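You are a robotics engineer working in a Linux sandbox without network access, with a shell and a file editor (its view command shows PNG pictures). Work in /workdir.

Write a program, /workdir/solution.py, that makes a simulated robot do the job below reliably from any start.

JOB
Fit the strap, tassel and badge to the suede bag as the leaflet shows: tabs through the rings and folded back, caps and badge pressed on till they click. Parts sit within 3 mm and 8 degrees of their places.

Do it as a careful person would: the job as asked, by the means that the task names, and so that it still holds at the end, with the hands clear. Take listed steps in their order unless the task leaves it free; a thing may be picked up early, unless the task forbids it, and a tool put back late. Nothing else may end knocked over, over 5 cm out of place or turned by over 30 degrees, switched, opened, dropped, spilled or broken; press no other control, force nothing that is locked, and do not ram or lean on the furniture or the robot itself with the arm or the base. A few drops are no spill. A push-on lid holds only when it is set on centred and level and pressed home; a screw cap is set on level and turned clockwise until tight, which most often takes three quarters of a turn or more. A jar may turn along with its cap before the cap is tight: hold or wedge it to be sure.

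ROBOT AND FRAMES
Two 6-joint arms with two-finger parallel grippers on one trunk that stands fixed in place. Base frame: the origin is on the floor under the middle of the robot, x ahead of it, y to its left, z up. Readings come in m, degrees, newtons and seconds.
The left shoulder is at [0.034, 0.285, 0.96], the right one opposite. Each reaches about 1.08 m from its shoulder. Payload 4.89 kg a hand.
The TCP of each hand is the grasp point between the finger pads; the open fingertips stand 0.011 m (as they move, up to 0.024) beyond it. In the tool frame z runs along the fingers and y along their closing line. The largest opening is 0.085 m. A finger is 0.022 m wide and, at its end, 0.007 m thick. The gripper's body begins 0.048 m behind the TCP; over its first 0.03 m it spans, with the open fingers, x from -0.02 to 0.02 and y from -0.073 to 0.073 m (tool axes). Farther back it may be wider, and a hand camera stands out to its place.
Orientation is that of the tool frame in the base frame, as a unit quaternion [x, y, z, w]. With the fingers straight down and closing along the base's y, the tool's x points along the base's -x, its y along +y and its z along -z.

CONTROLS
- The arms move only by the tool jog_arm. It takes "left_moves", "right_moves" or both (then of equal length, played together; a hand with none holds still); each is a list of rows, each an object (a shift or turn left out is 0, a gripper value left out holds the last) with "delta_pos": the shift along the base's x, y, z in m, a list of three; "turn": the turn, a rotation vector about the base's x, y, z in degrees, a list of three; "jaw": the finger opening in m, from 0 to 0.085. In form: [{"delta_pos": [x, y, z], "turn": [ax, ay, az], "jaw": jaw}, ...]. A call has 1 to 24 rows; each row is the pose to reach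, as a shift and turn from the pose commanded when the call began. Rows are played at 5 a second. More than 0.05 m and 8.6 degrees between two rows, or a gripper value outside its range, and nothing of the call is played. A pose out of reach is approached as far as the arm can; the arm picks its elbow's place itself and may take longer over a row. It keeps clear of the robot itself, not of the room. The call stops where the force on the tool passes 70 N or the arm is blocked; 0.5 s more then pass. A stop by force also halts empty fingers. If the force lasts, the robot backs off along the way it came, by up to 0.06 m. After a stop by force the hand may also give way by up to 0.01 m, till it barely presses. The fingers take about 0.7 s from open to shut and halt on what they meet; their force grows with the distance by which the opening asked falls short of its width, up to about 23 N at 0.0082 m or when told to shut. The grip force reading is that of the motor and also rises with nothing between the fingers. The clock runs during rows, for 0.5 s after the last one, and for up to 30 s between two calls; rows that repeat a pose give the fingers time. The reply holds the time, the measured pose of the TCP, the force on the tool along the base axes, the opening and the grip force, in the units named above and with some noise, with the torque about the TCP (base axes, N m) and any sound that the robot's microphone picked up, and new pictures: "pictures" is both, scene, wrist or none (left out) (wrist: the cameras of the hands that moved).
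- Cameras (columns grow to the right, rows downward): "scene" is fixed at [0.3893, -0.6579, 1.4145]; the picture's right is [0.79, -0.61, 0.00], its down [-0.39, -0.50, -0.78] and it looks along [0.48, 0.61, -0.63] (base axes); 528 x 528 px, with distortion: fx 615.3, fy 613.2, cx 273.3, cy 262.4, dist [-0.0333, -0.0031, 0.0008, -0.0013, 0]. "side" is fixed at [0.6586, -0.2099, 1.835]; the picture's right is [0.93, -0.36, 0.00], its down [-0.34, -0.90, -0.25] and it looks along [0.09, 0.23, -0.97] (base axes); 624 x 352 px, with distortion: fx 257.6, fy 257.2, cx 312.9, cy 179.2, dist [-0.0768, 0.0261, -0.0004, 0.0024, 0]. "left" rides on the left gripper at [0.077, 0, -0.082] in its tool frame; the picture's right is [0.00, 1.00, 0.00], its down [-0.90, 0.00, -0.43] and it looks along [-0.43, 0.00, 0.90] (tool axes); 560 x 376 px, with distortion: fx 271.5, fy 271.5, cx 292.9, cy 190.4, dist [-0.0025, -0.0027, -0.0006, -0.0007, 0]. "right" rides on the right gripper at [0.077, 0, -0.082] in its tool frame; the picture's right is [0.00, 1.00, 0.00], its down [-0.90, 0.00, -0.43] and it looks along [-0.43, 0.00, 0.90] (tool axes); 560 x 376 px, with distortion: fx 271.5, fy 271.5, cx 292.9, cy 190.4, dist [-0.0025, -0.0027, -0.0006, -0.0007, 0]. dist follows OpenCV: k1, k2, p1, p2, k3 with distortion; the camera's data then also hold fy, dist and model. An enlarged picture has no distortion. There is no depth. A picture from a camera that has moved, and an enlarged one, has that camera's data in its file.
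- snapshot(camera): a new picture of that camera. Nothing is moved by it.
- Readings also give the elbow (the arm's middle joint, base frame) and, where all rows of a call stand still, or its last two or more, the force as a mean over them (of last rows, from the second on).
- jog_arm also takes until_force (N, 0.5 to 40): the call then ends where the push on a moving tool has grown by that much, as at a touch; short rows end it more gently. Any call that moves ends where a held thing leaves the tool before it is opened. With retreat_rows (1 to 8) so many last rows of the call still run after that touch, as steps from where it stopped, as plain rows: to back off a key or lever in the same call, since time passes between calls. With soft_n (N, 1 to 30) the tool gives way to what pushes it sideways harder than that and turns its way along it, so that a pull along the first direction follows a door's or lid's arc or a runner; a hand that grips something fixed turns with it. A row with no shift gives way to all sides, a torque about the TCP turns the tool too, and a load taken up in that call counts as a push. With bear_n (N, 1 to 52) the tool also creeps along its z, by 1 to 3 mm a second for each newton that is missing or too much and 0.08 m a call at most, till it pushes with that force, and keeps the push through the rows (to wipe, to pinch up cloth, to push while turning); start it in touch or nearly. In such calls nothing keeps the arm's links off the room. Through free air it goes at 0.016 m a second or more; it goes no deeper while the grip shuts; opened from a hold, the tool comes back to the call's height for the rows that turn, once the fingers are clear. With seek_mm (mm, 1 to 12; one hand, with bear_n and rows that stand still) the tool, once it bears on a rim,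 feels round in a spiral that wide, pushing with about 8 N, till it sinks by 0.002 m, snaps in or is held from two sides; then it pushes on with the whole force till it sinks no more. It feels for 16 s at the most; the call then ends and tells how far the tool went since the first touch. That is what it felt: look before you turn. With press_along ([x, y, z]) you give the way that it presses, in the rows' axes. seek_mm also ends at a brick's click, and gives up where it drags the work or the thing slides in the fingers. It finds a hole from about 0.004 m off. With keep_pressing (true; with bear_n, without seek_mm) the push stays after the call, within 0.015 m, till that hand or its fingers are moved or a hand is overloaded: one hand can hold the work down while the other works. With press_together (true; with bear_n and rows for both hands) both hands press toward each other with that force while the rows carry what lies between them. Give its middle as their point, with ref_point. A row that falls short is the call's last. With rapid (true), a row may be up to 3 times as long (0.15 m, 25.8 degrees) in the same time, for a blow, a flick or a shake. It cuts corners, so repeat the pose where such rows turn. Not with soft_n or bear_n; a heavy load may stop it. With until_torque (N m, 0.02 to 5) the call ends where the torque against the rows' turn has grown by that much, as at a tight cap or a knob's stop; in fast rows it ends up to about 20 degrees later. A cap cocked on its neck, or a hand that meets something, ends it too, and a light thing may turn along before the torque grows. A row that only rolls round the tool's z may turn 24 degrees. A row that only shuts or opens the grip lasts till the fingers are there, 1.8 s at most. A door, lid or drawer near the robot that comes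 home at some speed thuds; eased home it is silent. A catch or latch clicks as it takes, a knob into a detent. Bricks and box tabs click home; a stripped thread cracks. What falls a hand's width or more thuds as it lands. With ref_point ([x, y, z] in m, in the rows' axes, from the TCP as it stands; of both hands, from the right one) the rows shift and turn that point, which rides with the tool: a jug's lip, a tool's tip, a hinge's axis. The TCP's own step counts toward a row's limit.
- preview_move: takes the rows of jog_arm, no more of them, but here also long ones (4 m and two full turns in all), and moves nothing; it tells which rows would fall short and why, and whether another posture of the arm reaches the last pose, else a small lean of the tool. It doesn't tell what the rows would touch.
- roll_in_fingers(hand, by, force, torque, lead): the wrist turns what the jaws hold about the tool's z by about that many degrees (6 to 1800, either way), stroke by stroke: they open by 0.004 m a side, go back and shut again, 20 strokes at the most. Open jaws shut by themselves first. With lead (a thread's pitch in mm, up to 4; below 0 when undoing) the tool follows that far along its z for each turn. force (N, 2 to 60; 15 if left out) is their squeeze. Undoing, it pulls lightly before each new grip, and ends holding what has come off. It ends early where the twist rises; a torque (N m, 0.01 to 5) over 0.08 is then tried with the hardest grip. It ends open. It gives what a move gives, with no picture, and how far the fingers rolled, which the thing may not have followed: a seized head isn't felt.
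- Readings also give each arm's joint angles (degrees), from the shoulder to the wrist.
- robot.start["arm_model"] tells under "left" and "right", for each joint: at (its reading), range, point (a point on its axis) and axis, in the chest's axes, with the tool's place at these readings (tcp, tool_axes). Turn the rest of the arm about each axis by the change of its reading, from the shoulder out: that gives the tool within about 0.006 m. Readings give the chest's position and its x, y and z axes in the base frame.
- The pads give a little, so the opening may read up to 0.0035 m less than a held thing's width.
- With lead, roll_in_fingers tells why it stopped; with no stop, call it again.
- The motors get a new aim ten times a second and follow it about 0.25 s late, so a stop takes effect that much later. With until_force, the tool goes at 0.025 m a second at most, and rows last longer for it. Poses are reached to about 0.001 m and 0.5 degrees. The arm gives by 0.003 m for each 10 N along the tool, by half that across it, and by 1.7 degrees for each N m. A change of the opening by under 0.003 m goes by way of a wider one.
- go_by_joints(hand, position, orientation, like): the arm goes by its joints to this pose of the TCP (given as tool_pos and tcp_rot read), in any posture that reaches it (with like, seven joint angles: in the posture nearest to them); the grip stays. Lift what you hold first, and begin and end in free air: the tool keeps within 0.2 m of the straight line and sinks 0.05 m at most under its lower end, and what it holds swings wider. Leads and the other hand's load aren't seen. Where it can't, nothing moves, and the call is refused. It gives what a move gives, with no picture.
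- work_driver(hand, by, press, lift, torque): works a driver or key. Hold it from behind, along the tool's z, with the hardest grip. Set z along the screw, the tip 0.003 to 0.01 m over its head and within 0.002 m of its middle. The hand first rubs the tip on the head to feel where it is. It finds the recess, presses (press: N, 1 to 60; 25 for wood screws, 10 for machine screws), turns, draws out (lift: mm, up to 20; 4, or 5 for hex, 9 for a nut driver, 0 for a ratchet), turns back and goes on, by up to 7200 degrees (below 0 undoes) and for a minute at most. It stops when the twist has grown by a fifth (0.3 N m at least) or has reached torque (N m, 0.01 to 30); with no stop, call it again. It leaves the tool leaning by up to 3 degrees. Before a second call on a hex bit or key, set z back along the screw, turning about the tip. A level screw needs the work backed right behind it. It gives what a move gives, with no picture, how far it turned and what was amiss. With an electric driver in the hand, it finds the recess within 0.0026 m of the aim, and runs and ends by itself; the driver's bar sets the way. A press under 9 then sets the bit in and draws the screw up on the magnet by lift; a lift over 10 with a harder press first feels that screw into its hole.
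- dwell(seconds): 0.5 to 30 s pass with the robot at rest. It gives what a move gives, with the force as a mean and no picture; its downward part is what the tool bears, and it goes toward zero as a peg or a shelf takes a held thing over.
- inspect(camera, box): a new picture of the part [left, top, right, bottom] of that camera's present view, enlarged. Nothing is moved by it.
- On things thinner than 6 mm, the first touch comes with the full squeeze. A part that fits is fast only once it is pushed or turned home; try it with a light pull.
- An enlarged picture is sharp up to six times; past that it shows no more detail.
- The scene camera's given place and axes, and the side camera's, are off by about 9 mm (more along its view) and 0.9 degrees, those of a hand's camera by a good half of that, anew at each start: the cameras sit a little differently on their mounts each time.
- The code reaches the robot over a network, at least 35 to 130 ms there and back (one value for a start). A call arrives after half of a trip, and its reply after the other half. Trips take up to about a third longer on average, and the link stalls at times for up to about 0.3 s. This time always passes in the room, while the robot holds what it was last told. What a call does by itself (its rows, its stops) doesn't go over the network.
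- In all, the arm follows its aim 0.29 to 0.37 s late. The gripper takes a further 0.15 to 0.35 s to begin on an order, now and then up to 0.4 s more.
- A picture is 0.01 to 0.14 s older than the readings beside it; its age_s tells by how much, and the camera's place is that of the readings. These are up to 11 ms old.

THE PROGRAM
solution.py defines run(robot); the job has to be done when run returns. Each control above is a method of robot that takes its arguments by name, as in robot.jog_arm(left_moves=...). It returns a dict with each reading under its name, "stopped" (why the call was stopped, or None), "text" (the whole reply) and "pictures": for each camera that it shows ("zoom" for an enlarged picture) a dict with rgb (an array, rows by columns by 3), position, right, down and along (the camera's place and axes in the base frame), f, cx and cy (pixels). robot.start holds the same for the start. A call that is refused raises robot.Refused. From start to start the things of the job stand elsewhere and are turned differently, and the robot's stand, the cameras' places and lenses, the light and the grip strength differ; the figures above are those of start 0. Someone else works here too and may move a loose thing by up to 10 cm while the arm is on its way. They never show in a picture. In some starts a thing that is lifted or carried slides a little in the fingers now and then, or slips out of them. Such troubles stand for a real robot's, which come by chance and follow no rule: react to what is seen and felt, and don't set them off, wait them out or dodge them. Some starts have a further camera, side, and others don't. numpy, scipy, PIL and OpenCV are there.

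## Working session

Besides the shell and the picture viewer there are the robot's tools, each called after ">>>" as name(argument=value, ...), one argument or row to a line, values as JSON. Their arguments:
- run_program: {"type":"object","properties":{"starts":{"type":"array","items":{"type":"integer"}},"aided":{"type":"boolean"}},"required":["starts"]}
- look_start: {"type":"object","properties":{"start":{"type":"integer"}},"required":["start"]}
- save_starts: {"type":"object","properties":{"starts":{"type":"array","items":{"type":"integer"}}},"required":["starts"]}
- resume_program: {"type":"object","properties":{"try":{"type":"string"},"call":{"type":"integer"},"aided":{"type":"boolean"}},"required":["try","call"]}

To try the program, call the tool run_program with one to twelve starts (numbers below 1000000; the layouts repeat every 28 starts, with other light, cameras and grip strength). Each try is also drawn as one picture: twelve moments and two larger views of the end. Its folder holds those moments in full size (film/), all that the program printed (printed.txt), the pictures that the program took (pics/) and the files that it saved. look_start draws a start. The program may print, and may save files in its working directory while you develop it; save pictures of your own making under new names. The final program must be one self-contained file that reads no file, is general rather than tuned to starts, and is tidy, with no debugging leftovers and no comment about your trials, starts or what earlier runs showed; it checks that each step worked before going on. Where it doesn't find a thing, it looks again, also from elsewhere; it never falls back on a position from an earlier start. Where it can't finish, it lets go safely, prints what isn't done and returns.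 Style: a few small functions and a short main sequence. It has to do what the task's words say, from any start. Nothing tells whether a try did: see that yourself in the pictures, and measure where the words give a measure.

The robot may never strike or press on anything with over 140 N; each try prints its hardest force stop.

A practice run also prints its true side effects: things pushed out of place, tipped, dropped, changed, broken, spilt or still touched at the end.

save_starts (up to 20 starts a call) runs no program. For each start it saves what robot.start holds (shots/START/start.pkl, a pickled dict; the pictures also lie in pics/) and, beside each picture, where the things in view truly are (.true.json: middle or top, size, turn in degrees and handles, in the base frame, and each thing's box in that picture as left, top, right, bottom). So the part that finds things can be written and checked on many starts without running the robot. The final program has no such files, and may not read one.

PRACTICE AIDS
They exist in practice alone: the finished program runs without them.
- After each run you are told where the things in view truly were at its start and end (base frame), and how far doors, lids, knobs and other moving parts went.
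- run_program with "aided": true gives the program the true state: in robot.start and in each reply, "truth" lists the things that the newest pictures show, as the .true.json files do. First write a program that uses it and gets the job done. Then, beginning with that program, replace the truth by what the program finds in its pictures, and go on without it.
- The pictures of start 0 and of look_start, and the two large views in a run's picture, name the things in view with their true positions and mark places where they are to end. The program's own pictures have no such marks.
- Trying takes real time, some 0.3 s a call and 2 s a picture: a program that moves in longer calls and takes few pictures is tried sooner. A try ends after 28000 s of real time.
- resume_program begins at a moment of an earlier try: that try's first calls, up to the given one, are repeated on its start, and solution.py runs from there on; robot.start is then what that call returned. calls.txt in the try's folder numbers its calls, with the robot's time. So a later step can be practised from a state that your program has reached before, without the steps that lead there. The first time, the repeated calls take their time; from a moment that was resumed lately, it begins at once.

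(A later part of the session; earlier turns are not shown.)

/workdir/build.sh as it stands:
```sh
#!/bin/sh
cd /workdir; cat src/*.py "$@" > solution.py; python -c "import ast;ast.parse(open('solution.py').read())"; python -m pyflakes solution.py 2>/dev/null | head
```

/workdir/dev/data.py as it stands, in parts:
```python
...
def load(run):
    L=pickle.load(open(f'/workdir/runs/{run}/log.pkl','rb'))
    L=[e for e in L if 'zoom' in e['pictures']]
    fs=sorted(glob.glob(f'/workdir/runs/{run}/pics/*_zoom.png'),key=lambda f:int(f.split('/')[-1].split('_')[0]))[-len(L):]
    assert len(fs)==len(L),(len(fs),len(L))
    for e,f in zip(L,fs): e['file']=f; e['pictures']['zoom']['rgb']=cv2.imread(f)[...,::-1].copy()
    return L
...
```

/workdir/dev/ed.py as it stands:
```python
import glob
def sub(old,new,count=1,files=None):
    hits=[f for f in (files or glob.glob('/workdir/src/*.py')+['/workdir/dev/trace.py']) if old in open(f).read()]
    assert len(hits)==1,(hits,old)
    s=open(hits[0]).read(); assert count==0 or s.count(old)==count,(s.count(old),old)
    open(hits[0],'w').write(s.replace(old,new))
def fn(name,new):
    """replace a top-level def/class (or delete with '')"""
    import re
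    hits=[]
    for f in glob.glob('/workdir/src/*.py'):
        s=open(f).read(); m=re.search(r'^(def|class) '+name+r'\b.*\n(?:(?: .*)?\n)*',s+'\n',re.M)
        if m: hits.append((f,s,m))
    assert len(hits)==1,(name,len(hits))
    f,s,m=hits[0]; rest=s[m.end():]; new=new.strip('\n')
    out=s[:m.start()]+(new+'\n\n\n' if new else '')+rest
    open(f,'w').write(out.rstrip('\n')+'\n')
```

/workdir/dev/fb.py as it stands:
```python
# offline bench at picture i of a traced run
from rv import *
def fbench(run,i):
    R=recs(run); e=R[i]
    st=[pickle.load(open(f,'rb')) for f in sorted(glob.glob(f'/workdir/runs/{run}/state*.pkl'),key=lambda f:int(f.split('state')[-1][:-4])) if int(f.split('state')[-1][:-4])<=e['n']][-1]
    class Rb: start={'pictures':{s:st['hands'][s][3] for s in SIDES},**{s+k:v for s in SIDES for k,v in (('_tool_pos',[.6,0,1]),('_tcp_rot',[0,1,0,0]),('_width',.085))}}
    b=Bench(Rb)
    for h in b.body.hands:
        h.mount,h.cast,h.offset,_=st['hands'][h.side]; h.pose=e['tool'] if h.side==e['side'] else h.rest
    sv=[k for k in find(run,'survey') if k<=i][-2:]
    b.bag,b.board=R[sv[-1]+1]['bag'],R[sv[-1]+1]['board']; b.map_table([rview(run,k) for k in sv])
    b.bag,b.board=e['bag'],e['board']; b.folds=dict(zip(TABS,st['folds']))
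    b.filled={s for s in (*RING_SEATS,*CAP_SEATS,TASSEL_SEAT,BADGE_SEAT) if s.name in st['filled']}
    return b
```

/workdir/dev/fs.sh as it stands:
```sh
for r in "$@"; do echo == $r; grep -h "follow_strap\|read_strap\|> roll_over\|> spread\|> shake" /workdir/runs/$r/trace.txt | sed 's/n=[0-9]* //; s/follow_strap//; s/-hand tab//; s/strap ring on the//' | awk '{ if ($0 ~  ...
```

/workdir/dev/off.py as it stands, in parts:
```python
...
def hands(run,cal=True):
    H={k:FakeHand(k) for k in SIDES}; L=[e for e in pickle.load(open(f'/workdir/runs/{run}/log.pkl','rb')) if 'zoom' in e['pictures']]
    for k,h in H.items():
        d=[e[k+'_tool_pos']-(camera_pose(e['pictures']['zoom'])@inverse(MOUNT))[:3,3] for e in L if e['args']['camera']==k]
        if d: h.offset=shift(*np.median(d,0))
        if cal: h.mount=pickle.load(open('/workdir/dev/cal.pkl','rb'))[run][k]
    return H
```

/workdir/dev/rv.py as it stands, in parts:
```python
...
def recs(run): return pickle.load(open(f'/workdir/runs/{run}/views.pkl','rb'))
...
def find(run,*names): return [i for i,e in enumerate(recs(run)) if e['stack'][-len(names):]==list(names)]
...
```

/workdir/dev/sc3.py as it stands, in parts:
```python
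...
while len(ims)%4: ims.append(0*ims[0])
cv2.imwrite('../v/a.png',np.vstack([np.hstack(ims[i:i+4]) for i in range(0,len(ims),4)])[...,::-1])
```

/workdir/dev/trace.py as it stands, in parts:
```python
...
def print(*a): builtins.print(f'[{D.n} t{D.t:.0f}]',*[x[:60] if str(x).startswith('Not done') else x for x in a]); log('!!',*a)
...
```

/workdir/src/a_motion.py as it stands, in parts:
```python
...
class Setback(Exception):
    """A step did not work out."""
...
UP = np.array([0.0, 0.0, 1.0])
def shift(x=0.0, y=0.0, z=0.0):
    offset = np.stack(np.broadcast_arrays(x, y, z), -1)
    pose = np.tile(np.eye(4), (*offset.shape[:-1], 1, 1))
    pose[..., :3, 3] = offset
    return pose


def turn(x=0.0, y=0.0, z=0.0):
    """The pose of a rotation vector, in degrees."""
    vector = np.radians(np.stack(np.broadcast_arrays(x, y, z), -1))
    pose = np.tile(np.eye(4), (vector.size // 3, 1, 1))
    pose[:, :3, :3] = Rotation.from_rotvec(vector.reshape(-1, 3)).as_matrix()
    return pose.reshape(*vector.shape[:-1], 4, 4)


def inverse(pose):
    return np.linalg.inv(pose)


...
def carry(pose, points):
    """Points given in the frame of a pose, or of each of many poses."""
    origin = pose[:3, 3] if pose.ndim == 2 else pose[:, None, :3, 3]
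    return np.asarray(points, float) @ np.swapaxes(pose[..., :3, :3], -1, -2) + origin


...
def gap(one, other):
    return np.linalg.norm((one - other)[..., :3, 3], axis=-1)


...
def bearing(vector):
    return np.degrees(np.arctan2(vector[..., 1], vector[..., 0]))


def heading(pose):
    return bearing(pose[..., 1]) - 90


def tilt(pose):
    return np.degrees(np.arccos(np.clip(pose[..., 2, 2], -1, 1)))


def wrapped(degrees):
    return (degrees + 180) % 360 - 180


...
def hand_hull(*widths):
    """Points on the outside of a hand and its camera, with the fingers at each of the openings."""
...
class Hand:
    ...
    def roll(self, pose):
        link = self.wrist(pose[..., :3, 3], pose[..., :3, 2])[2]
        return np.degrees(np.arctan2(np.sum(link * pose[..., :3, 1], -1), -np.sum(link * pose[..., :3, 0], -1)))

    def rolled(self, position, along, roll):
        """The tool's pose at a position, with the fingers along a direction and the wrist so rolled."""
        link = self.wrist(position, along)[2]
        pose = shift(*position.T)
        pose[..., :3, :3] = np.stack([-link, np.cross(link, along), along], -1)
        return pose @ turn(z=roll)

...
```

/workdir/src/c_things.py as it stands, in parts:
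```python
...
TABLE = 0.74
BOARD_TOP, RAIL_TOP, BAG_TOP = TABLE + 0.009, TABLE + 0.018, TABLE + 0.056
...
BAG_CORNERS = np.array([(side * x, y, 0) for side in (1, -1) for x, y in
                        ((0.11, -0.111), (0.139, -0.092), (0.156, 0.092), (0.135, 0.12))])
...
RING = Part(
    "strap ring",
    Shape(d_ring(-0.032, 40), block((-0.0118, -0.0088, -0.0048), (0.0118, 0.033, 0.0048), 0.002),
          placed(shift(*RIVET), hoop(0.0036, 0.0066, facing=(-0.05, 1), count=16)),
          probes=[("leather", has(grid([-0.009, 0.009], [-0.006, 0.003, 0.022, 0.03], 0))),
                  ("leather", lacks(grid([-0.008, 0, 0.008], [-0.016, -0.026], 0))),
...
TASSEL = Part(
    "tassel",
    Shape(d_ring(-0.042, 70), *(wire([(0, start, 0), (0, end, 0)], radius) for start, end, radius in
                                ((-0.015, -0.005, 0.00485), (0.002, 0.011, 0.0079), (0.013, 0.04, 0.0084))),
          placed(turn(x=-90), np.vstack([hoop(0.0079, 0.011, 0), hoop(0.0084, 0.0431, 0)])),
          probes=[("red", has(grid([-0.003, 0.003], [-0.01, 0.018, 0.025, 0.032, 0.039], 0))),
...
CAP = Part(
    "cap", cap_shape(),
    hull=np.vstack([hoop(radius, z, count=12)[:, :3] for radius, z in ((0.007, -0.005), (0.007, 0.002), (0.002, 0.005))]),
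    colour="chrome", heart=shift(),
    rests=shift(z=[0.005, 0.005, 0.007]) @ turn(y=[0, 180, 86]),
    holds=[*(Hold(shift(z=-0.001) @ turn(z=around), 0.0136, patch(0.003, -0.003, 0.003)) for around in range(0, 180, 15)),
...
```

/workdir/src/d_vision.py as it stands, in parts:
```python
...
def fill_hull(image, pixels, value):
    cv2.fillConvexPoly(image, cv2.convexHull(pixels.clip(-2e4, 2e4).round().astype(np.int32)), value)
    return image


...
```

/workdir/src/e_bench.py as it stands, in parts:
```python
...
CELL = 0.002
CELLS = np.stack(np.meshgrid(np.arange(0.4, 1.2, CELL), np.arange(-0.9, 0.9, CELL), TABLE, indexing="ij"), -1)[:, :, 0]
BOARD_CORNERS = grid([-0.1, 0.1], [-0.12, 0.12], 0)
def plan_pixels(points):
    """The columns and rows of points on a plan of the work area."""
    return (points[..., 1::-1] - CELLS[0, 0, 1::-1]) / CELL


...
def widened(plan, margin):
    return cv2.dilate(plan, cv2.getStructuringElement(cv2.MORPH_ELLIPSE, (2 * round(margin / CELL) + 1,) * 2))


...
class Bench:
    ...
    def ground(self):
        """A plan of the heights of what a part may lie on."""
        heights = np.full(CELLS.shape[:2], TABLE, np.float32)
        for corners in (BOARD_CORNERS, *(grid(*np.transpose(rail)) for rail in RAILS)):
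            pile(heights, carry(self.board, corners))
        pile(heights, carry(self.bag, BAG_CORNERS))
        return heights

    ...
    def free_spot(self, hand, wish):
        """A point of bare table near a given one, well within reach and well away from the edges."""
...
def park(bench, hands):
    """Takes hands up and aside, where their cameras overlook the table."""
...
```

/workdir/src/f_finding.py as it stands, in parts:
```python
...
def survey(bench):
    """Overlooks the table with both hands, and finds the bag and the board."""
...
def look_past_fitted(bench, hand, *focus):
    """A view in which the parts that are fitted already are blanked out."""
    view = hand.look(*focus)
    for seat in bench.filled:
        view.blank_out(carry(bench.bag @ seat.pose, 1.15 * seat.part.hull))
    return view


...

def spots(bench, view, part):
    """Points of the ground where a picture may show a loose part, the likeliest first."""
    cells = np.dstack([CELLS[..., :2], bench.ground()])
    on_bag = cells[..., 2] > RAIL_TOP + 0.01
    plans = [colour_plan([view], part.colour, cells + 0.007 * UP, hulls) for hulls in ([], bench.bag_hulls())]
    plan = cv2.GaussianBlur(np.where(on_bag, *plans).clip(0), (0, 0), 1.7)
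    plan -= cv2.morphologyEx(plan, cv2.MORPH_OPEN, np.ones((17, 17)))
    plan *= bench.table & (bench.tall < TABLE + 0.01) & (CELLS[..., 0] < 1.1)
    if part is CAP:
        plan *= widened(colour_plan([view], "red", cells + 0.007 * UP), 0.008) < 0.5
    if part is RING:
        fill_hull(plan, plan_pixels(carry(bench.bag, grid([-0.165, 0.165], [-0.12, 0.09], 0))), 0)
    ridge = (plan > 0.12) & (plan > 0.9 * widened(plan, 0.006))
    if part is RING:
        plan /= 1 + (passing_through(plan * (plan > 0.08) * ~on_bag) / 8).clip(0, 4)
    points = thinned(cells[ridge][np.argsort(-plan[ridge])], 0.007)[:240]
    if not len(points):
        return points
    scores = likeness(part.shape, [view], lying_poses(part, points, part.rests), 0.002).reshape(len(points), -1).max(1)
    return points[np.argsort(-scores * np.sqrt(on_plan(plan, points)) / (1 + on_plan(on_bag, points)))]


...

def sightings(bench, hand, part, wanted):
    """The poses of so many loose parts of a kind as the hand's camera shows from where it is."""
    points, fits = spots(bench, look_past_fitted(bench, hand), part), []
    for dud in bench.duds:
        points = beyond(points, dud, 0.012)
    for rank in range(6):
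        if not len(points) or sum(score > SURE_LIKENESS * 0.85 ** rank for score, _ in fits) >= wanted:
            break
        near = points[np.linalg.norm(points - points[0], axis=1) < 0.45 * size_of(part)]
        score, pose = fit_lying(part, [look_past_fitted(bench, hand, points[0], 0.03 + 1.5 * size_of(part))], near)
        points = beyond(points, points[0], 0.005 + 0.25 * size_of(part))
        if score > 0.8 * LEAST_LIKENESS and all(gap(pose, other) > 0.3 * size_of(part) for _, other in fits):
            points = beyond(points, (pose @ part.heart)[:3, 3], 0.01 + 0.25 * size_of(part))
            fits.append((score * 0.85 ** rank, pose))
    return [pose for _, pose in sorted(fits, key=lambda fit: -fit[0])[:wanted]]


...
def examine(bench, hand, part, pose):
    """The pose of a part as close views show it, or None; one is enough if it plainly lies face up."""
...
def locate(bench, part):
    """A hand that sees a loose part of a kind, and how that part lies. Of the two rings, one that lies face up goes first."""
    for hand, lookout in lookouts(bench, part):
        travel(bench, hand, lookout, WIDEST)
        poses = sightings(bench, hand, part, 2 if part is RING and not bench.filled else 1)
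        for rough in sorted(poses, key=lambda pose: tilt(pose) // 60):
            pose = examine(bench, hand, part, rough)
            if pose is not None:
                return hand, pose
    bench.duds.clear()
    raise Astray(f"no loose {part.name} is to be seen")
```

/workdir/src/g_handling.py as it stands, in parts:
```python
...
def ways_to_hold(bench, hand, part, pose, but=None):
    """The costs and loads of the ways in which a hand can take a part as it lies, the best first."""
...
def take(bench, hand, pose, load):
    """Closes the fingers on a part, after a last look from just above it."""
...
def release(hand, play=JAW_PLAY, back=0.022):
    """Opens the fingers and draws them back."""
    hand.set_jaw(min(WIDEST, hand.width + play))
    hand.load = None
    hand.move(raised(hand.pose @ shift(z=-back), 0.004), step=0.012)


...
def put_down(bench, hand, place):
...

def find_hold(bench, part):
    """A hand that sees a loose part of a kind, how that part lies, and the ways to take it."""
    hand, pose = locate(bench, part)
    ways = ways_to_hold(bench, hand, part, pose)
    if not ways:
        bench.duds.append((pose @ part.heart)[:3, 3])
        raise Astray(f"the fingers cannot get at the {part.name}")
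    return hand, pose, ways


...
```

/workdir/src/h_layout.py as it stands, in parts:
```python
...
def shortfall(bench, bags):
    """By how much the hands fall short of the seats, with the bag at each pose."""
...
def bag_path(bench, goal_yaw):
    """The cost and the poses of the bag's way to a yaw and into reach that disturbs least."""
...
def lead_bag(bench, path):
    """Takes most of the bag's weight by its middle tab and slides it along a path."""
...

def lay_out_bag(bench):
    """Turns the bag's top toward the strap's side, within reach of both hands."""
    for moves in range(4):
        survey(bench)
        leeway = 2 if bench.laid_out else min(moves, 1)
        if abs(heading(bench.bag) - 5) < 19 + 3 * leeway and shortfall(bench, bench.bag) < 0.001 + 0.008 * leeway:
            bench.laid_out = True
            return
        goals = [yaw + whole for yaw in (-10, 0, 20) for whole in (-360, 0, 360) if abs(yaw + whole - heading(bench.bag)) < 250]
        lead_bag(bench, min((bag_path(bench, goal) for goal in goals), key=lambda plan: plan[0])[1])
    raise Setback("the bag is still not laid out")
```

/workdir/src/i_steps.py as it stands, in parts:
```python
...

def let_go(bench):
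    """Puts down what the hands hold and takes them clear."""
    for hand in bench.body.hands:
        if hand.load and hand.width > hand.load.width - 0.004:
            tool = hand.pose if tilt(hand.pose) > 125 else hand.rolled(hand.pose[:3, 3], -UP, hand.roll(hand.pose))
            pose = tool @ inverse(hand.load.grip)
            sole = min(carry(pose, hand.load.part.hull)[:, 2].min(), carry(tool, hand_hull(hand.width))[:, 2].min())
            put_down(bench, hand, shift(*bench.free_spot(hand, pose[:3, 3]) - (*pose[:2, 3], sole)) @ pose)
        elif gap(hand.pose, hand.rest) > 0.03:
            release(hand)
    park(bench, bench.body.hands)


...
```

>>> run_program(
  starts=[14,15,16,17,18,19,20],
  aided=true,
)

```text
start 14: the program ran to its end; ended at 1062 s after 640 calls; force stops 0; side effects: none; picture: runs/025_start14/film.png
truly, at the start (base frame, m): tan suede bag middle [0.862, -0.067, 0.775], turned 3.0 degrees; red tassel middle [0.765, -0.529, 0.747], turned -85.0 degrees; strap ring middle [0.668, 0.304, 0.745], turned -63.0 degrees; strap ring middle [0.665, 0.144, 0.746], turned -93.0 degrees; rivet cap middle [0.856, -0.23, 0.745], turned 49.0 degrees; rivet cap middle [0.948, -0.426, 0.754], turned 40.0 degrees; rivet cap middle [0.932, -0.246, 0.745], turned -79.0 degrees; rivet cap middle [0.894, -0.256, 0.745], turned 69.0 degrees; rivet cap middle [0.748, -0.449, 0.754], turned -19.0 degrees; brass badge middle [0.845, -0.414, 0.761], turned -91.0 degrees; left leather tab middle [0.769, -0.001, 0.831], turned to 0.0 degrees (shut 90.0, open 0.0); looped shoulder strap middle [0.614, 0.244, 0.699], its own corners [[0.688, 0.301, 0.745], [0.649, 0.157, 0.746], [0.648, 0.133, 0.746], [0.677, 0.322, 0.745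]], 68% lying open; middle leather tab middle [0.861, -0.043, 0.821], turned to -0.0 degrees (shut 90.0, open 0.0)
truly, at the end (base frame, m): tan suede bag middle [0.767, -0.024, 0.775], turned 0.0 degrees; red tassel middle [0.768, -0.035, 0.803], turned -179.0 degrees; strap ring middle [0.676, 0.072, 0.801], turned 1.0 degrees; strap ring middle [0.857, 0.074, 0.801], turned 0.0 degrees; rivet cap middle [0.857, 0.004, 0.81], turned 113.0 degrees; rivet cap middle [0.677, 0.003, 0.81], turned 151.0 degrees; rivet cap middle [0.677, 0.025, 0.81], turned 86.0 degrees; rivet cap middle [0.857, 0.026, 0.81], turned -112.0 degrees; rivet cap middle [0.767, 0.025, 0.81], turned 0.0 degrees; brass badge middle [0.843, -0.065, 0.8], turned 1.0 degrees
truly, parts that move: left leather tab turns from 90 (shut) to 0 (open) degrees: 0 at the start, 0 to 90 on the way, 90 at the end; middle leather tab turns from 90 (shut) to 0 (open) degrees: -0 at the start, -0.7 to 90 on the way, 90 at the end; right leather tab turns from 90 (shut) to 0 (open) degrees: 0 at the start, 0 to 90 on the way, 90 at the end
[114 t222] hang the strap: the left hand did not get through: stopped in row 24 (left hand): the force on the tool changed by as much as was asked; the commanded pose now lies on the row's line, as far along as the tool got
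[521 t873] press on the badge: the badge slipped out of the fingers
[566 t954] press on the badge: the badge did not click
[598 t998] press on the badge: the badge did not click
[640 t1062] Strap, tassel and badge are fitted.
[640 t1062] real 1756 pics 168

start 15: the program ran to its end; ended at 634 s after 387 calls; force stops 0; side effects: none; picture: runs/025_start15/film.png
truly, at the start (base frame, m): tan suede bag middle [0.74, -0.095, 0.775], turned -83.0 degrees; red tassel middle [0.903, -0.329, 0.753], turned -60.0 degrees; strap ring middle [0.668, 0.411, 0.745], turned -148.0 degrees; strap ring middle [0.731, 0.267, 0.745], turned -76.0 degrees; rivet cap middle [0.92, -0.223, 0.745], turned -159.0 degrees; rivet cap middle [0.753, -0.556, 0.745], turned -76.0 degrees; rivet cap middle [0.655, -0.442, 0.754], turned -58.0 degrees; rivet cap middle [0.87, -0.488, 0.754], turned -171.0 degrees; rivet cap middle [0.781, -0.387, 0.763], turned -92.0 degrees; brass badge middle [0.774, -0.47, 0.761], turned -92.0 degrees; rivet board middle [0.763, -0.42, 0.749], turned -92.0 degrees; right leather tab middle [0.821, -0.175, 0.831], turned to 0.0 degrees (shut 90.0, open 0.0); left leather tab middle [0.798, 0.004, 0.831], turned to 0.0 degrees (shut 90.0, open 0.0); middle leather tab middle [0.764, -0.092, 0.821], turned to -0.0 degrees (shut 90.0, open 0.0)
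truly, at the end (base frame, m): tan suede bag middle [0.736, -0.085, 0.775], turned 0.0 degrees; red tassel middle [0.736, -0.098, 0.803], turned 180.0 degrees; strap ring middle [0.646, 0.013, 0.801], turned -1.0 degrees; strap ring middle [0.828, 0.011, 0.801], turned -4.0 degrees; rivet cap middle [0.826, -0.036, 0.81], turned -125.0 degrees; rivet cap middle [0.736, -0.037, 0.81], turned -26.0 degrees; rivet cap middle [0.826, -0.058, 0.81], turned 32.0 degrees; rivet cap middle [0.646, -0.035, 0.81], turned -114.0 degrees; rivet cap middle [0.646, -0.057, 0.81], turned 0.0 degrees; brass badge middle [0.811, -0.127, 0.8], turned 0.0 degrees
truly, parts that move: right leather tab turns from 90 (shut) to 0 (open) degrees: 0 at the start, 0 to 90 on the way, 89.9 at the end; left leather tab turns from 90 (shut) to 0 (open) degrees: 0 at the start, 0 to 90 on the way, 89.7 at the end; middle leather tab turns from 90 (shut) to 0 (open) degrees: -0 at the start, -0.9 to 90 on the way, 90 at the end
[106 t195] hang the strap: the strap ring does not sit well in the fingers
[387 t634] Strap, tassel and badge are fitted.
[387 t634] real 975 pics 107

start 16: the program ran to its end; ended at 606 s after 354 calls; force stops 0; side effects: none; picture: runs/025_start16/film.png
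truly, at the start (base frame, m): tan suede bag middle [0.809, 0.029, 0.775], turned 1.0 degrees; red tassel middle [0.644, -0.296, 0.756], turned 100.0 degrees; strap ring middle [0.686, 0.354, 0.745], turned 169.0 degrees; strap ring middle [0.698, 0.262, 0.745], turned -100.0 degrees; rivet cap middle [0.913, -0.323, 0.745], turned 134.0 degrees; rivet cap middle [0.849, -0.181, 0.745], turned -68.0 degrees; rivet cap middle [0.677, -0.48, 0.745], turned -105.0 degrees; rivet cap middle [0.666, -0.405, 0.754], turned 28.0 degrees; rivet cap middle [0.593, -0.158, 0.745], turned 146.0 degrees; brass badge middle [0.74, -0.418, 0.761], turned -88.0 degrees; left leather tab middle [0.718, 0.098, 0.831], turned to 0.0 degrees (shut 90.0, open 0.0); middle leather tab middle [0.809, 0.054, 0.821], turned to -0.0 degrees (shut 90.0, open 0.0); looped shoulder strap middle [0.755, 0.256, 0.752], its own corners [[0.671, 0.341, 0.745], [0.716, 0.271, 0.746], [0.712, 0.247, 0.746], [0.694, 0.336, 0.745]], 77% lying open; rivet board middle [0.726, -0.369, 0.749], turned -88.0 degrees; right leather tab middle [0.898, 0.102, 0.831], turned to 0.0 degrees (shut 90.0, open 0.0)
truly, at the end (base frame, m): tan suede bag middle [0.777, 0.01, 0.775], turned 1.0 degrees; red tassel middle [0.776, -0.002, 0.803], turned -178.0 degrees; strap ring middle [0.686, 0.106, 0.801], turned 2.0 degrees; strap ring middle [0.865, 0.109, 0.801], turned -1.0 degrees; rivet cap middle [0.686, 0.058, 0.81], turned 171.0 degrees; rivet cap middle [0.687, 0.036, 0.81], turned 18.0 degrees; rivet cap middle [0.867, 0.039, 0.81], turned -126.0 degrees; rivet cap middle [0.866, 0.061, 0.81], turned 75.0 degrees; rivet cap middle [0.776, 0.059, 0.81], turned 134.0 degrees; brass badge middle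 [0.852, -0.03, 0.8], turned 2.0 degrees; rivet board middle [0.726, -0.369, 0.749], turned -88.0 degrees
truly, parts that move: left leather tab turns from 90 (shut) to 0 (open) degrees: 0 at the start, 0 to 90 on the way, 90 at the end; middle leather tab turns from 90 (shut) to 0 (open) degrees: -0 at the start, -0.4 to 90 on the way, 90 at the end; right leather tab turns from 90 (shut) to 0 (open) degrees: 0 at the start, 0 to 90 on the way, 90 at the end
[354 t606] Strap, tassel and badge are fitted.
[354 t606] real 885 pics 104

start 17: the program ran to its end; ended at 840 s after 503 calls; force stops 0; side effects: none; picture: runs/025_start17/film.png
truly, at the start (base frame, m): tan suede bag middle [0.815, 0.099, 0.775], turned 117.0 degrees; red tassel middle [0.671, -0.222, 0.751], turned -1.0 degrees; strap ring middle [0.754, 0.502, 0.745], turned -156.0 degrees; strap ring middle [0.727, 0.384, 0.745], turned 146.0 degrees; rivet cap middle [0.701, -0.34, 0.747], turned -169.0 degrees; rivet cap middle [0.986, -0.118, 0.745], turned -61.0 degrees; rivet cap middle [0.795, -0.123, 0.754], turned -36.0 degrees; rivet cap middle [0.792, -0.342, 0.747], turned 173.0 degrees; rivet cap middle [0.901, -0.34, 0.745], turned 78.0 degrees; brass badge middle [0.81, -0.264, 0.761], turned -93.0 degrees; right leather tab middle [0.711, 0.147, 0.831], turned to 0.0 degrees (shut 90.0, open 0.0); middle leather tab middle [0.793, 0.087, 0.821], turned to -0.0 degrees (shut 90.0, open 0.0); left leather tab middle [0.794, -0.014, 0.831], turned to 0.0 degrees (shut 90.0, open 0.0); rivet board middle [0.801, -0.213, 0.749], turned -93.0 degrees; looped shoulder strap middle [0.745, 0.324, 0.75], its own corners [[0.75, 0.483, 0.745], [0.728, 0.364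, 0.745], [0.708, 0.377, 0.745], [0.772, 0.492, 0.745]], 89% lying open
truly, at the end (base frame, m): tan suede bag middle [0.769, 0.031, 0.775], turned 0.0 degrees; red tassel middle [0.769, 0.02, 0.803], turned -179.0 degrees; strap ring middle [0.677, 0.128, 0.801], turned 2.0 degrees; strap ring middle [0.859, 0.128, 0.801], turned -1.0 degrees; rivet cap middle [0.769, 0.08, 0.81], turned -115.0 degrees; rivet cap middle [0.859, 0.059, 0.81], turned 2.0 degrees; rivet cap middle [0.679, 0.058, 0.81], turned 126.0 degrees; rivet cap middle [0.679, 0.08, 0.81], turned -173.0 degrees; rivet cap middle [0.859, 0.081, 0.81], turned 98.0 degrees; brass badge middle [0.844, -0.01, 0.8], turned 0.0 degrees; looped shoulder strap middle [0.768, 0.259, 0.769], its own corners [[0.689, 0.145, 0.8], [0.847, 0.144, 0.8], [0.871, 0.144, 0.8], [0.665, 0.143, 0.8]], 99% lying open
truly, parts that move: right leather tab turns from 90 (shut) to 0 (open) degrees: 0 at the start, 0 to 90 on the way, 89.7 at the end; middle leather tab turns from 90 (shut) to 0 (open) degrees: -0 at the start, -0.3 to 90 on the way, 90 at the end; left leather tab turns from 90 (shut) to 0 (open) degrees: 0 at the start, 0 to 90 on the way, 90 at the end
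[99 t200] hang the strap: the left hand did not get through: stopped in row 24 (left hand): the force on the tool changed by as much as was asked; the commanded pose now lies on the row's line, as far along as the tool got
[271 t478] press on cap 1 of the right-hand tab: the cap is no longer where it was
[503 t840] Strap, tassel and badge are fitted.
[503 t840] real 1355 pics 134

start 18: the program ran to its end; ended at 639 s after 357 calls; force stops 0; side effects: none; picture: runs/025_start18/film.png
truly, at the start (base frame, m): tan suede bag middle [0.765, 0.051, 0.775], turned 168.0 degrees; red tassel middle [0.709, -0.37, 0.756], turned 5.0 degrees; strap ring middle [0.815, 0.498, 0.745], turned -93.0 degrees; strap ring middle [0.696, 0.353, 0.745], turned -37.0 degrees; rivet cap middle [0.936, -0.205, 0.745], turned 85.0 degrees; rivet cap middle [0.74, -0.452, 0.745], turned 164.0 degrees; rivet cap middle [0.606, -0.289, 0.745], turned -142.0 degrees; rivet cap middle [0.831, -0.475, 0.745], turned -12.0 degrees; rivet cap middle [0.599, -0.167, 0.745], turned -84.0 degrees; brass badge middle [0.796, -0.327, 0.761], turned -76.0 degrees; middle leather tab middle [0.76, 0.027, 0.821], turned to -0.0 degrees (shut 90.0, open 0.0); right leather tab middle [0.662, 0.0, 0.831], turned to 0.0 degrees (shut 90.0, open 0.0); looped shoulder strap middle [0.86, 0.447, 0.75], its own corners [[0.83, 0.485, 0.745], [0.696, 0.373, 0.745], [0.715, 0.359, 0.746], [0.831, 0.509, 0.745]], 84% lying open; left leather tab middle [0.838, -0.037, 0.831], turned to 0.0 degrees (shut 90.0, open 0.0); rivet board middle [0.772, -0.282, 0.749], turned -76.0 degrees
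truly, at the end (base frame, m): tan suede bag middle [0.739, 0.058, 0.775], turned -1.0 degrees; red tassel middle [0.739, 0.046, 0.803], turned 179.0 degrees; strap ring middle [0.651, 0.156, 0.801], turned 2.0 degrees; strap ring middle [0.831, 0.153, 0.801], turned -4.0 degrees; rivet cap middle [0.649, 0.108, 0.81], turned 113.0 degrees; rivet cap middle [0.649, 0.086, 0.81], turned -122.0 degrees; rivet cap middle [0.829, 0.106, 0.81], turned -99.0 degrees; rivet cap middle [0.739, 0.106, 0.81], turned 28.0 degrees; rivet cap middle [0.829, 0.084, 0.81], turned -38.0 degrees; brass badge middle [0.814, 0.015, 0.8], turned 0.0 degrees; looped shoulder strap middle [0.743, 0.285, 0.768], its own corners [[0.662, 0.172, 0.8], [0.82, 0.17, 0.8], [0.844, 0.168, 0.8], [0.638, 0.171, 0.8]], 100% lying open
truly, parts that move: middle leather tab turns from 90 (shut) to 0 (open) degrees: -0 at the start, -0.1 to 90 on the way, 90 at the end; right leather tab turns from 90 (shut) to 0 (open) degrees: 0 at the start, 0 to 90 on the way, 89.9 at the end; left leather tab turns from 90 (shut) to 0 (open) degrees: 0 at the start, 0 to 90 on the way, 90 at the end
[357 t639] Strap, tassel and badge are fitted.
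[357 t639] real 929 pics 102

start 19: the program ran to its end; ended at 694 s after 392 calls; force stops 0; side effects: none; picture: runs/025_start19/film.png
truly, at the start (base frame, m): tan suede bag middle [0.844, 0.136, 0.775], turned -169.0 degrees; red tassel middle [0.783, -0.055, 0.747], turned -89.0 degrees; strap ring middle [0.741, 0.538, 0.756], turned 61.0 degrees; strap ring middle [0.7, 0.41, 0.745], turned -113.0 degrees; rivet cap middle [0.78, -0.334, 0.745], turned -159.0 degrees; rivet cap middle [0.8, -0.153, 0.754], turned 29.0 degrees; rivet cap middle [0.867, -0.241, 0.745], turned -127.0 degrees; rivet cap middle [0.661, -0.206, 0.754], turned -34.0 degrees; rivet cap middle [0.772, -0.369, 0.745], turned -19.0 degrees; brass badge middle [0.747, -0.256, 0.761], turned -91.0 degrees; rivet board middle [0.736, -0.206, 0.749], turned -91.0 degrees; right leather tab middle [0.769, 0.05, 0.831], turned to 0.0 degrees (shut 90.0, open 0.0); middle leather tab middle [0.849, 0.112, 0.821], turned to -0.0 degrees (shut 90.0, open 0.0)
truly, at the end (base frame, m): tan suede bag middle [0.712, 0.155, 0.775], turned -10.0 degrees; red tassel middle [0.71, 0.144, 0.803], turned 171.0 degrees; strap ring middle [0.64, 0.265, 0.801], turned -10.0 degrees; strap ring middle [0.818, 0.238, 0.801], turned -11.0 degrees; rivet cap middle [0.806, 0.167, 0.81], turned -112.0 degrees; rivet cap middle [0.721, 0.203, 0.81], turned -44.0 degrees; rivet cap middle [0.632, 0.219, 0.81], turned -86.0 degrees; rivet cap middle [0.809, 0.189, 0.81], turned -18.0 degrees; rivet cap middle [0.628, 0.198, 0.81], turned 38.0 degrees; brass badge middle [0.779, 0.102, 0.8], turned -10.0 degrees; left leather tab middle [0.631, 0.212, 0.803], turned to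 90.0 degrees (shut 90.0, open 0.0); middle leather tab middle [0.72, 0.198, 0.803], turned to 90.0 degrees (shut 90.0, open 0.0); looped shoulder strap middle [0.75, 0.379, 0.767], its own corners [[0.654, 0.278, 0.8], [0.809, 0.256, 0.8], [0.832, 0.251, 0.8], [0.63, 0.282, 0.8]], 95% lying open
truly, parts that move: right leather tab turns from 90 (shut) to 0 (open) degrees: 0 at the start, 0 to 90 on the way, 89.8 at the end; middle leather tab turns from 90 (shut) to 0 (open) degrees: -0 at the start, -0.3 to 90 on the way, 90 at the end; left leather tab turns from 90 (shut) to 0 (open) degrees: 0 at the start, 0 to 90 on the way, 90 at the end
[392 t694] Strap, tassel and badge are fitted.
[392 t694] real 1061 pics 108

start 20: the program ran to its end; ended at 868 s after 776 calls; force stops 0; side effects: sb cap on the floor; picture: runs/025_start20/film.png
truly, at the start (base frame, m): tan suede bag middle [0.867, -0.11, 0.775], turned -95.0 degrees; red tassel middle [0.777, -0.53, 0.756], turned -105.0 degrees; strap ring middle [0.784, 0.279, 0.745], turned -119.0 degrees; strap ring middle [0.755, 0.131, 0.745], turned -28.0 degrees; rivet cap middle [0.758, -0.351, 0.745], turned 32.0 degrees; rivet cap middle [1.009, -0.38, 0.745], turned -79.0 degrees; rivet cap middle [0.975, -0.299, 0.745], turned 69.0 degrees; rivet cap middle [0.711, -0.103, 0.745], turned 79.0 degrees; rivet cap middle [0.725, -0.308, 0.745], turned -20.0 degrees; brass badge middle [0.868, -0.504, 0.761], turned -86.0 degrees
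truly, at the end (base frame, m): tan suede bag middle [0.792, -0.057, 0.775], turned 20.0 degrees; red tassel middle [0.796, -0.069, 0.803], turned -160.0 degrees; strap ring middle [0.675, 0.003, 0.801], turned 22.0 degrees; strap ring middle [0.844, 0.064, 0.801], turned 19.0 degrees; rivet cap middle [0.867, 0.0, 0.81], turned -88.0 degrees; rivet cap middle [0.698, -0.062, 0.81], turned -92.0 degrees; rivet cap middle [0.69, -0.042, 0.81], turned 107.0 degrees; rivet cap middle [0.679, -0.118, 0.005], turned 38.0 degrees; rivet cap middle [0.859, 0.02, 0.81], turned 14.0 degrees; brass badge middle [0.868, -0.504, 0.761], turned -86.0 degrees
truly, parts that move: middle leather tab turns from 90 (shut) to 0 (open) degrees: -0 at the start, -15.3 to 90 on the way, 90 at the end; left leather tab turns from 90 (shut) to 0 (open) degrees: 0 at the start, 0 to 90 on the way, 89.9 at the end; right leather tab turns from 90 (shut) to 0 (open) degrees: 0 at the start, 0 to 90 on the way, 90 at the end
[353 t572] press on the cap of the middle tab: no loose cap is to be seen
[423 t623] press on the cap of the middle tab: no loose cap is to be seen
[493 t671] press on the cap of the middle tab: no loose cap is to be seen
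[563 t719] press on the cap of the middle tab: no loose cap is to be seen
[633 t767] press on the cap of the middle tab: no loose cap is to be seen
[703 t815] press on the cap of the middle tab: no loose cap is to be seen
[773 t861] press on the cap of the middle tab: no loose cap is to be seen
[776 t868] Not done: press on the cap of the middle tab; press on the b
[776 t868] real 1526 pics 490
```

```bash
cd /workdir/dev; cat > lay.py <<'E'
from fb import *
import os
runs={}
for d in sorted(os.listdir('../runs')):
    if d[:3]>='023' and os.path.exists(f'../runs/{d}/views.pkl'): runs[int(d.split('start')[1])%28]=d
if len(sys.argv)>1: runs={k:runs[k] for k in eval(sys.argv[1])}
ims=[]
for k,run in sorted(runs.items()):
    R=recs(run); i=find(run,'survey')[3]+1; b=fbench(run,i)
    goals=[y+w for y in (-10,0,20) for w in (-360,0,360) if abs(y+w-heading(b.bag))<250]
    cost,path=min((bag_path(b,g) for g in goals),key=lambda p:p[0])
    im=np.zeros((*b.table.shape,3),np.uint8); im[b.table]=(70,90,120); sw=np.zeros(b.table.shape,np.uint8)
    for p in path: fill_hull(sw,plan_pixels(carry(p,BAG_CORNERS)),1)
    im[sw>0]+=np.uint8((60,30,0)); fill_hull(im,plan_pixels(carry(b.board,BOARD_CORNERS)),(170,150,90)); im[b.clutter]=255; im[b.tall>TABLE]=(180,180,180)
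    for p,c in((path[0],(0,0,0)),(path[-1],(255,160,0))): cv2.polylines(im,[cv2.convexHull(plan_pixels(carry(p,BAG_CORNERS)).astype(np.int32))],True,c)
    for e in R[:i]:
        for t in e['truth']:
            if any(n in t['name'] for n in('cap','tassel','ring')): cv2.circle(im,tuple(int(q) for q in plan_pixels(np.array(t['centre']))),7,(255,0,0) if 'cap' in t['name'] else (0,255,0))
    im=im[40:390,200:].copy(); cv2.putText(im,f'{k} {run} c{cost:.0f}',(3,16),0,.6,(255,255,0)); ims.append(cv2.resize(im,None,fx=.68,fy=.68,interpolation=cv2.INTER_AREA))
while len(ims)%4: ims.append(0*ims[0])
cv2.imwrite('../v/a.png',np.vstack([np.hstack(ims[i:i+4]) for i in range(0,len(ims),4)])[...,::-1])
E
python lay.py
```

```text
(no output)
```

View /workdir/v/a.png

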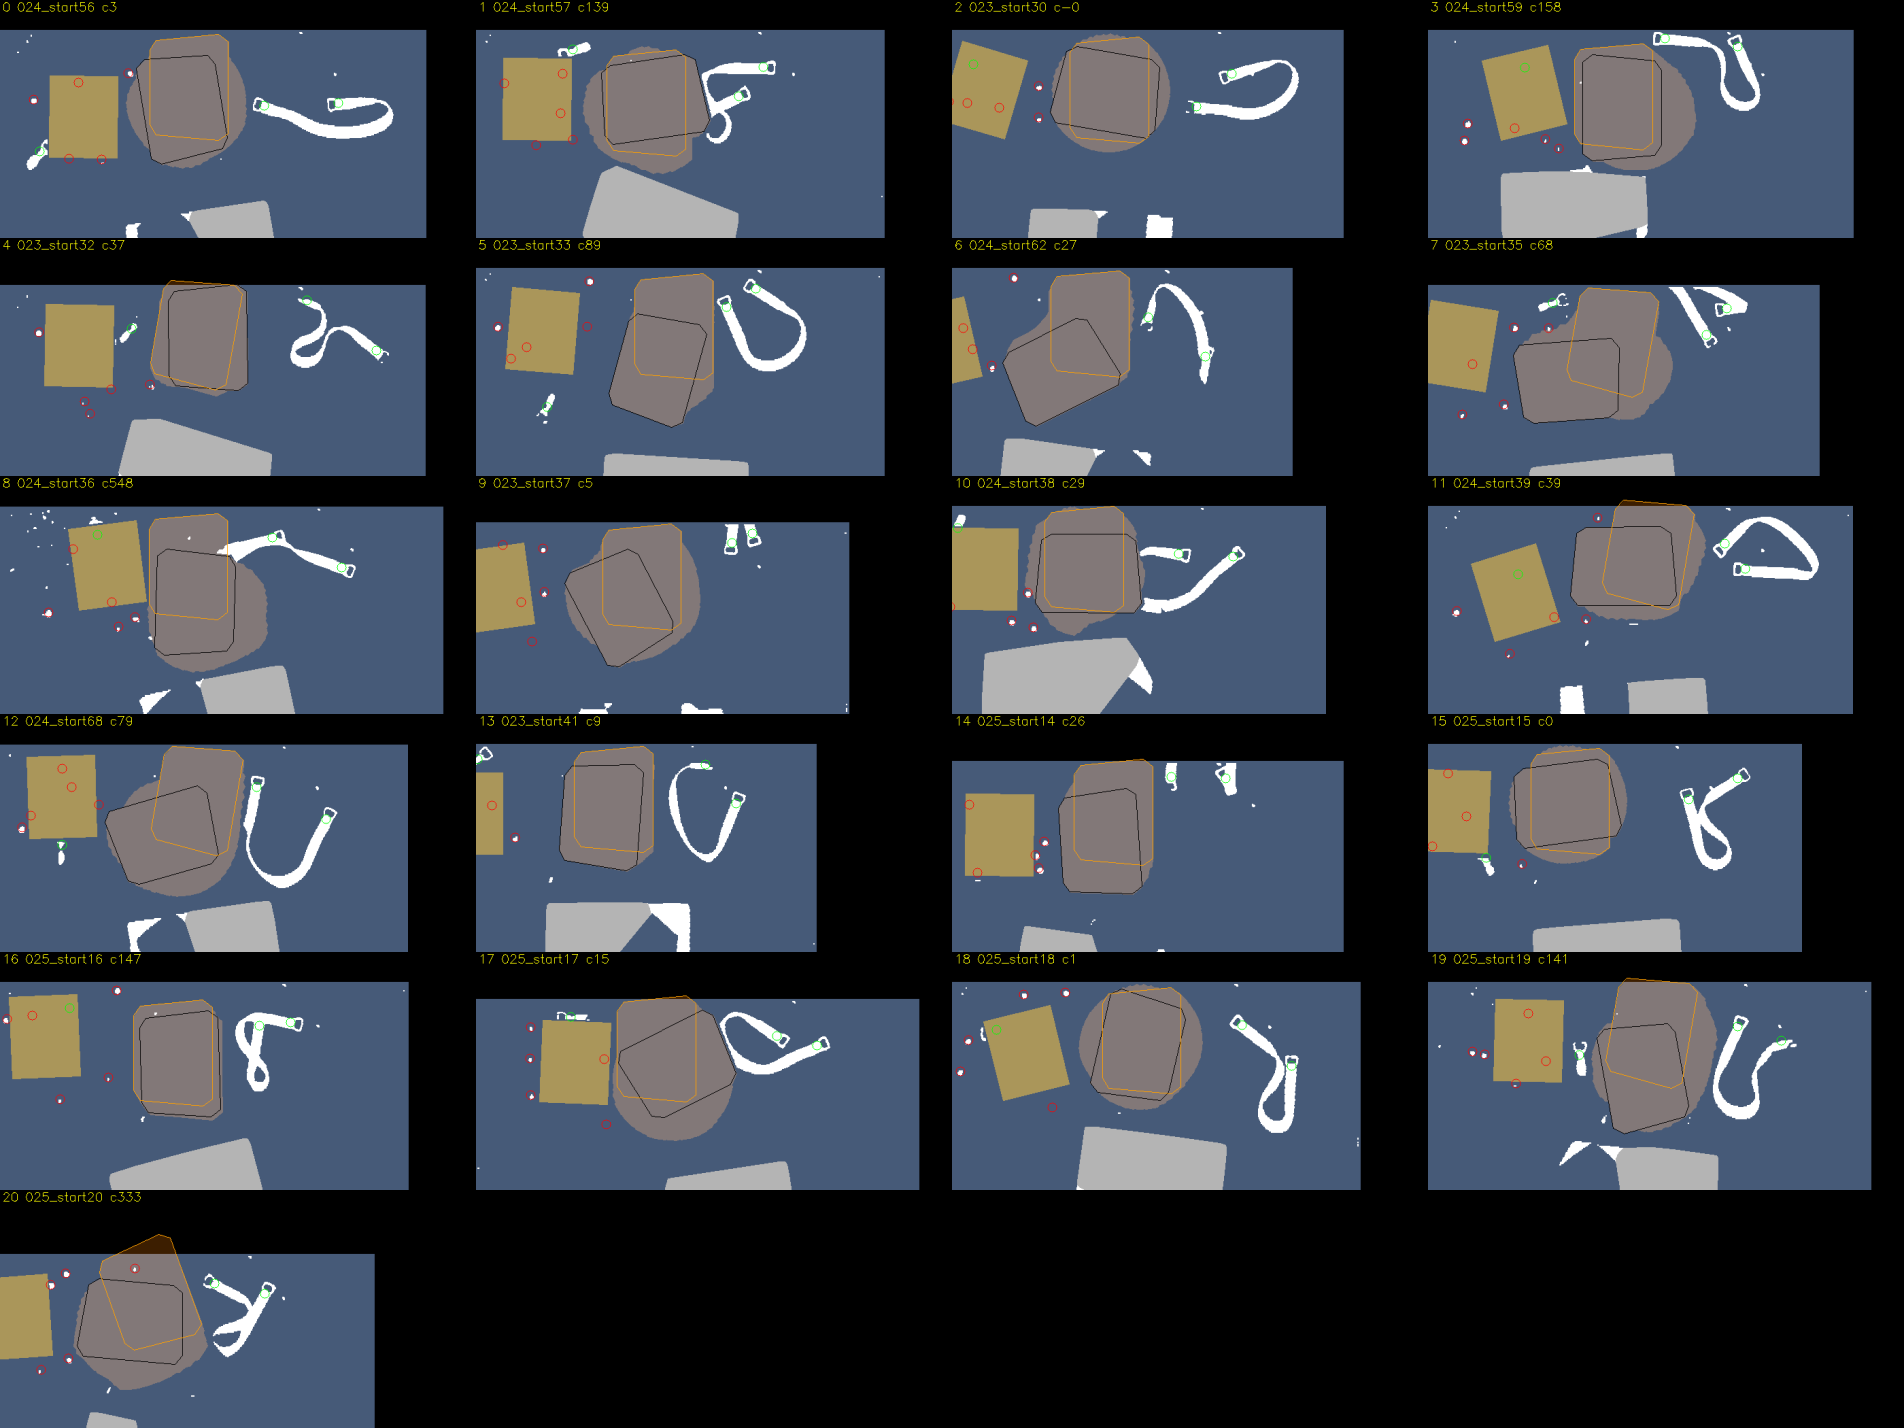

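```bash
cd /workdir/dev; cat > e_.py <<'E'
from ed import *
sub('''def sightings(bench, hand, part, wanted):
    """The poses of so many loose parts of a kind as the hand's camera shows from where it is."""
    points, fits = spots(bench, look_past_fitted(bench, hand), part), []
''','''def sightings(bench, hand, part, wanted, region):
    """The poses of so many loose parts of a kind as the hand's camera shows in a region from where it is."""
    points, fits = spots(bench, look_past_fitted(bench, hand), part, region), []
''')
sub('''def spots(bench, view, part):
    """Points of the ground where a picture may show a loose part, the likeliest first."""''','''def spots(bench, view, part, region):
    """Points of a region where a picture may show a loose part, the likeliest first."""''')
sub("plan *= bench.table & (bench.tall","plan *= region & (bench.tall")
sub("2 if part is RING and not bench.filled else 1)","2 if part is RING and not bench.filled else 1, bench.table)")
sub('''def find_hold(bench''','''def lay_aside(bench, hand, leftward=0.0):
    """Puts what a hand holds down on bare table, about so far to the left of where it is."""
    tool = hand.pose if tilt(hand.pose) > 125 else hand.rolled(hand.pose[:3, 3], -UP, hand.roll(hand.pose))
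    pose = tool @ inverse(hand.load.grip)
    sole = min(carry(pose, hand.load.part.hull)[:, 2].min(), carry(tool, hand_hull(hand.width))[:, 2].min())
    spot = bench.free_spot(hand, pose[:3, 3] + (0, leftward, 0))
    swing = turn(z=wrapped(bearing(spot - hand.base) - bearing(pose[:3, 3] - hand.base)))
    put_down(bench, hand, shift(*spot) @ swing @ shift(*-pose[:2, 3], -sole) @ pose)


def find_hold(bench''')
fn('let_go','''def let_go(bench):
    """Puts down what the hands hold and takes them clear."""
    for hand in sorted(bench.body.hands, key=lambda hand: hand.load is not None):
        if hand.load and hand.width > hand.load.width - 0.004:
            lay_aside(bench, hand)
        elif gap(hand.pose, hand.rest) > 0.03:
            release(hand)
    park(bench, bench.body.hands)
''')
fn('lay_out_bag','''def best_path(bench):
    goals = [yaw + whole for yaw in (-10, 0, 20) for whole in (-360, 0, 360) if abs(yaw + whole - heading(bench.bag)) < 250]
    return min((bag_path(bench, goal) for goal in goals), key=lambda plan: plan[0])[1]


def clear_way(bench, path):
    """Lays aside the parts that the bag would run into along a path."""
    swept = np.zeros(bench.table.shape, np.uint8)
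    for corners in carry(path, BAG_CORNERS):
        fill_hull(swept, plan_pixels(corners), 1)
    strap_in_way = np.sum(swept * bench.clutter * (CELLS[..., 1] > path[-1, 1, 3])) * CELL ** 2 > 0.0005
    swept = (widened(swept, 0.01) > 0) & bench.table & (bench.ground() < BOARD_TOP - 0.001)
    bench.clutter = bench.clutter | swept
    for hand, part in itertools.product(bench.body.hands[::-1], (CAP, TASSEL)):
        park(bench, bench.body.hands)
        for rough in sightings(bench, hand, part, 3, swept):
            pose = examine(bench, hand, part, rough)
            if pose is not None and (ways := ways_to_hold(bench, hand, part, pose)):
                take(bench, hand, pose, ways[0][1])
                lay_aside(bench, hand, -0.1)
    bench.lead, bench.duds = None, []
    if strap_in_way and not bench.filled:
        hand, pose, ways = find_hold(bench, RING)
        take(bench, hand, pose, ways[0][1])
        lay_aside(bench, hand, 0.2)


def lay_out_bag(bench):
    """Turns the bag's top toward the strap's side, within reach of both hands."""
    for moves in range(4):
        survey(bench)
        leeway = 2 if bench.laid_out else min(moves, 1)
        if abs(heading(bench.bag) - 5) < 19 + 3 * leeway and shortfall(bench, bench.bag) < 0.001 + 0.008 * leeway:
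            bench.laid_out = True
            return
        if not moves:
            clear_way(bench, best_path(bench))
            survey(bench)
        lead_bag(bench, best_path(bench))
    raise Setback("the bag is still not laid out")
''')
E
python e_.py; cd ..; ./build.sh dev/trace.py dev/x.py; cd dev; python - <<'E'
from fb import *
import os
runs={}
for d in sorted(os.listdir('../runs')):
    if d[:3]>='023': runs[int(d.split('start')[1])%28]=d
for k in (1,8,10,17,6,12):
    run=runs[k]; b=fbench(run,find(run,'survey')[3]+1); path=best_path(b); sw=np.zeros(b.table.shape,np.uint8)
    for c in carry(path,BAG_CORNERS): fill_hull(sw,plan_pixels(c),1)
    print(k,np.sum(sw*b.clutter*(CELLS[...,1]>path[-1,1,3]))*CELL**2,end='; ')
E
echo; f() { awk -v a=$2 -v b=$3 '$1>=a && $1<=b' ../runs/$1/trace.txt | grep -v "track_bag\|follow_strap\|ways_to\|examine" | sed 's/strap ring on the//; s/  */ /g' | cut -c1-${4:-140}; echo; }; f 025_start14 110 114 | tail -7; f 025_start17 95 99 | tail -7; f 025_start15 100 106 | tail -9
```

```text
1 0.0; 8 0.00066; 10 0.0; 17 0.0; 6 0.0; 12 0.0; 
111 t213 search 0.36 (14.8 -0.4 19.1)y89.1t176
111 t213 check_grip TRUE d(0.7 -1.3 0.6)y0.0t0
114 t222 . l (676.4 72.7 833.2) F [0.7, -0.3, 1.1] w 0.0239 stopped in row 24 (left hand): F
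114 t222 !! hang the strap: the left hand did not get through: stopped in row 24 (left hand): the force on the tool changed by as much as wa
114 t222 > let_go 
114 t222 > put_down left (768.0 158.0 745.3)y1.2t0

96 t192 search 0.44 (14.0 0.0 19.4)y89.6t179
96 t192 check_grip TRUE d(-0.0 -0.9 -0.1)y0.0t1
99 t200 . l (678.3 126.9 833.7) F [0.1, 0.3, 1.7] w 0.0242 stopped in row 24 (left hand): F
99 t200 !! hang the strap: the left hand did not get through: stopped in row 24 (left hand): the force on the tool changed by as much as was
99 t200 > let_go 
99 t200 > put_down left (856.0 226.0 745.0)y-0.1t0

103 t192 . l (749.7 148.8 964.3) F [0.7, -0.3, 0.9] w 0.0244
106 t195 look l pic 35
106 t195 search 0.11 (13.8 0.2 21.2)y-269.9t173
106 t195 search 0.14 (14.1 -0.0 21.4)y-269.4t176
106 t195 !! hang the strap: the strap ring does not sit well in the fingers
106 t195 > let_go 
106 t195 > put_down left (732.0 128.0 757.6)y-38.7t23
```

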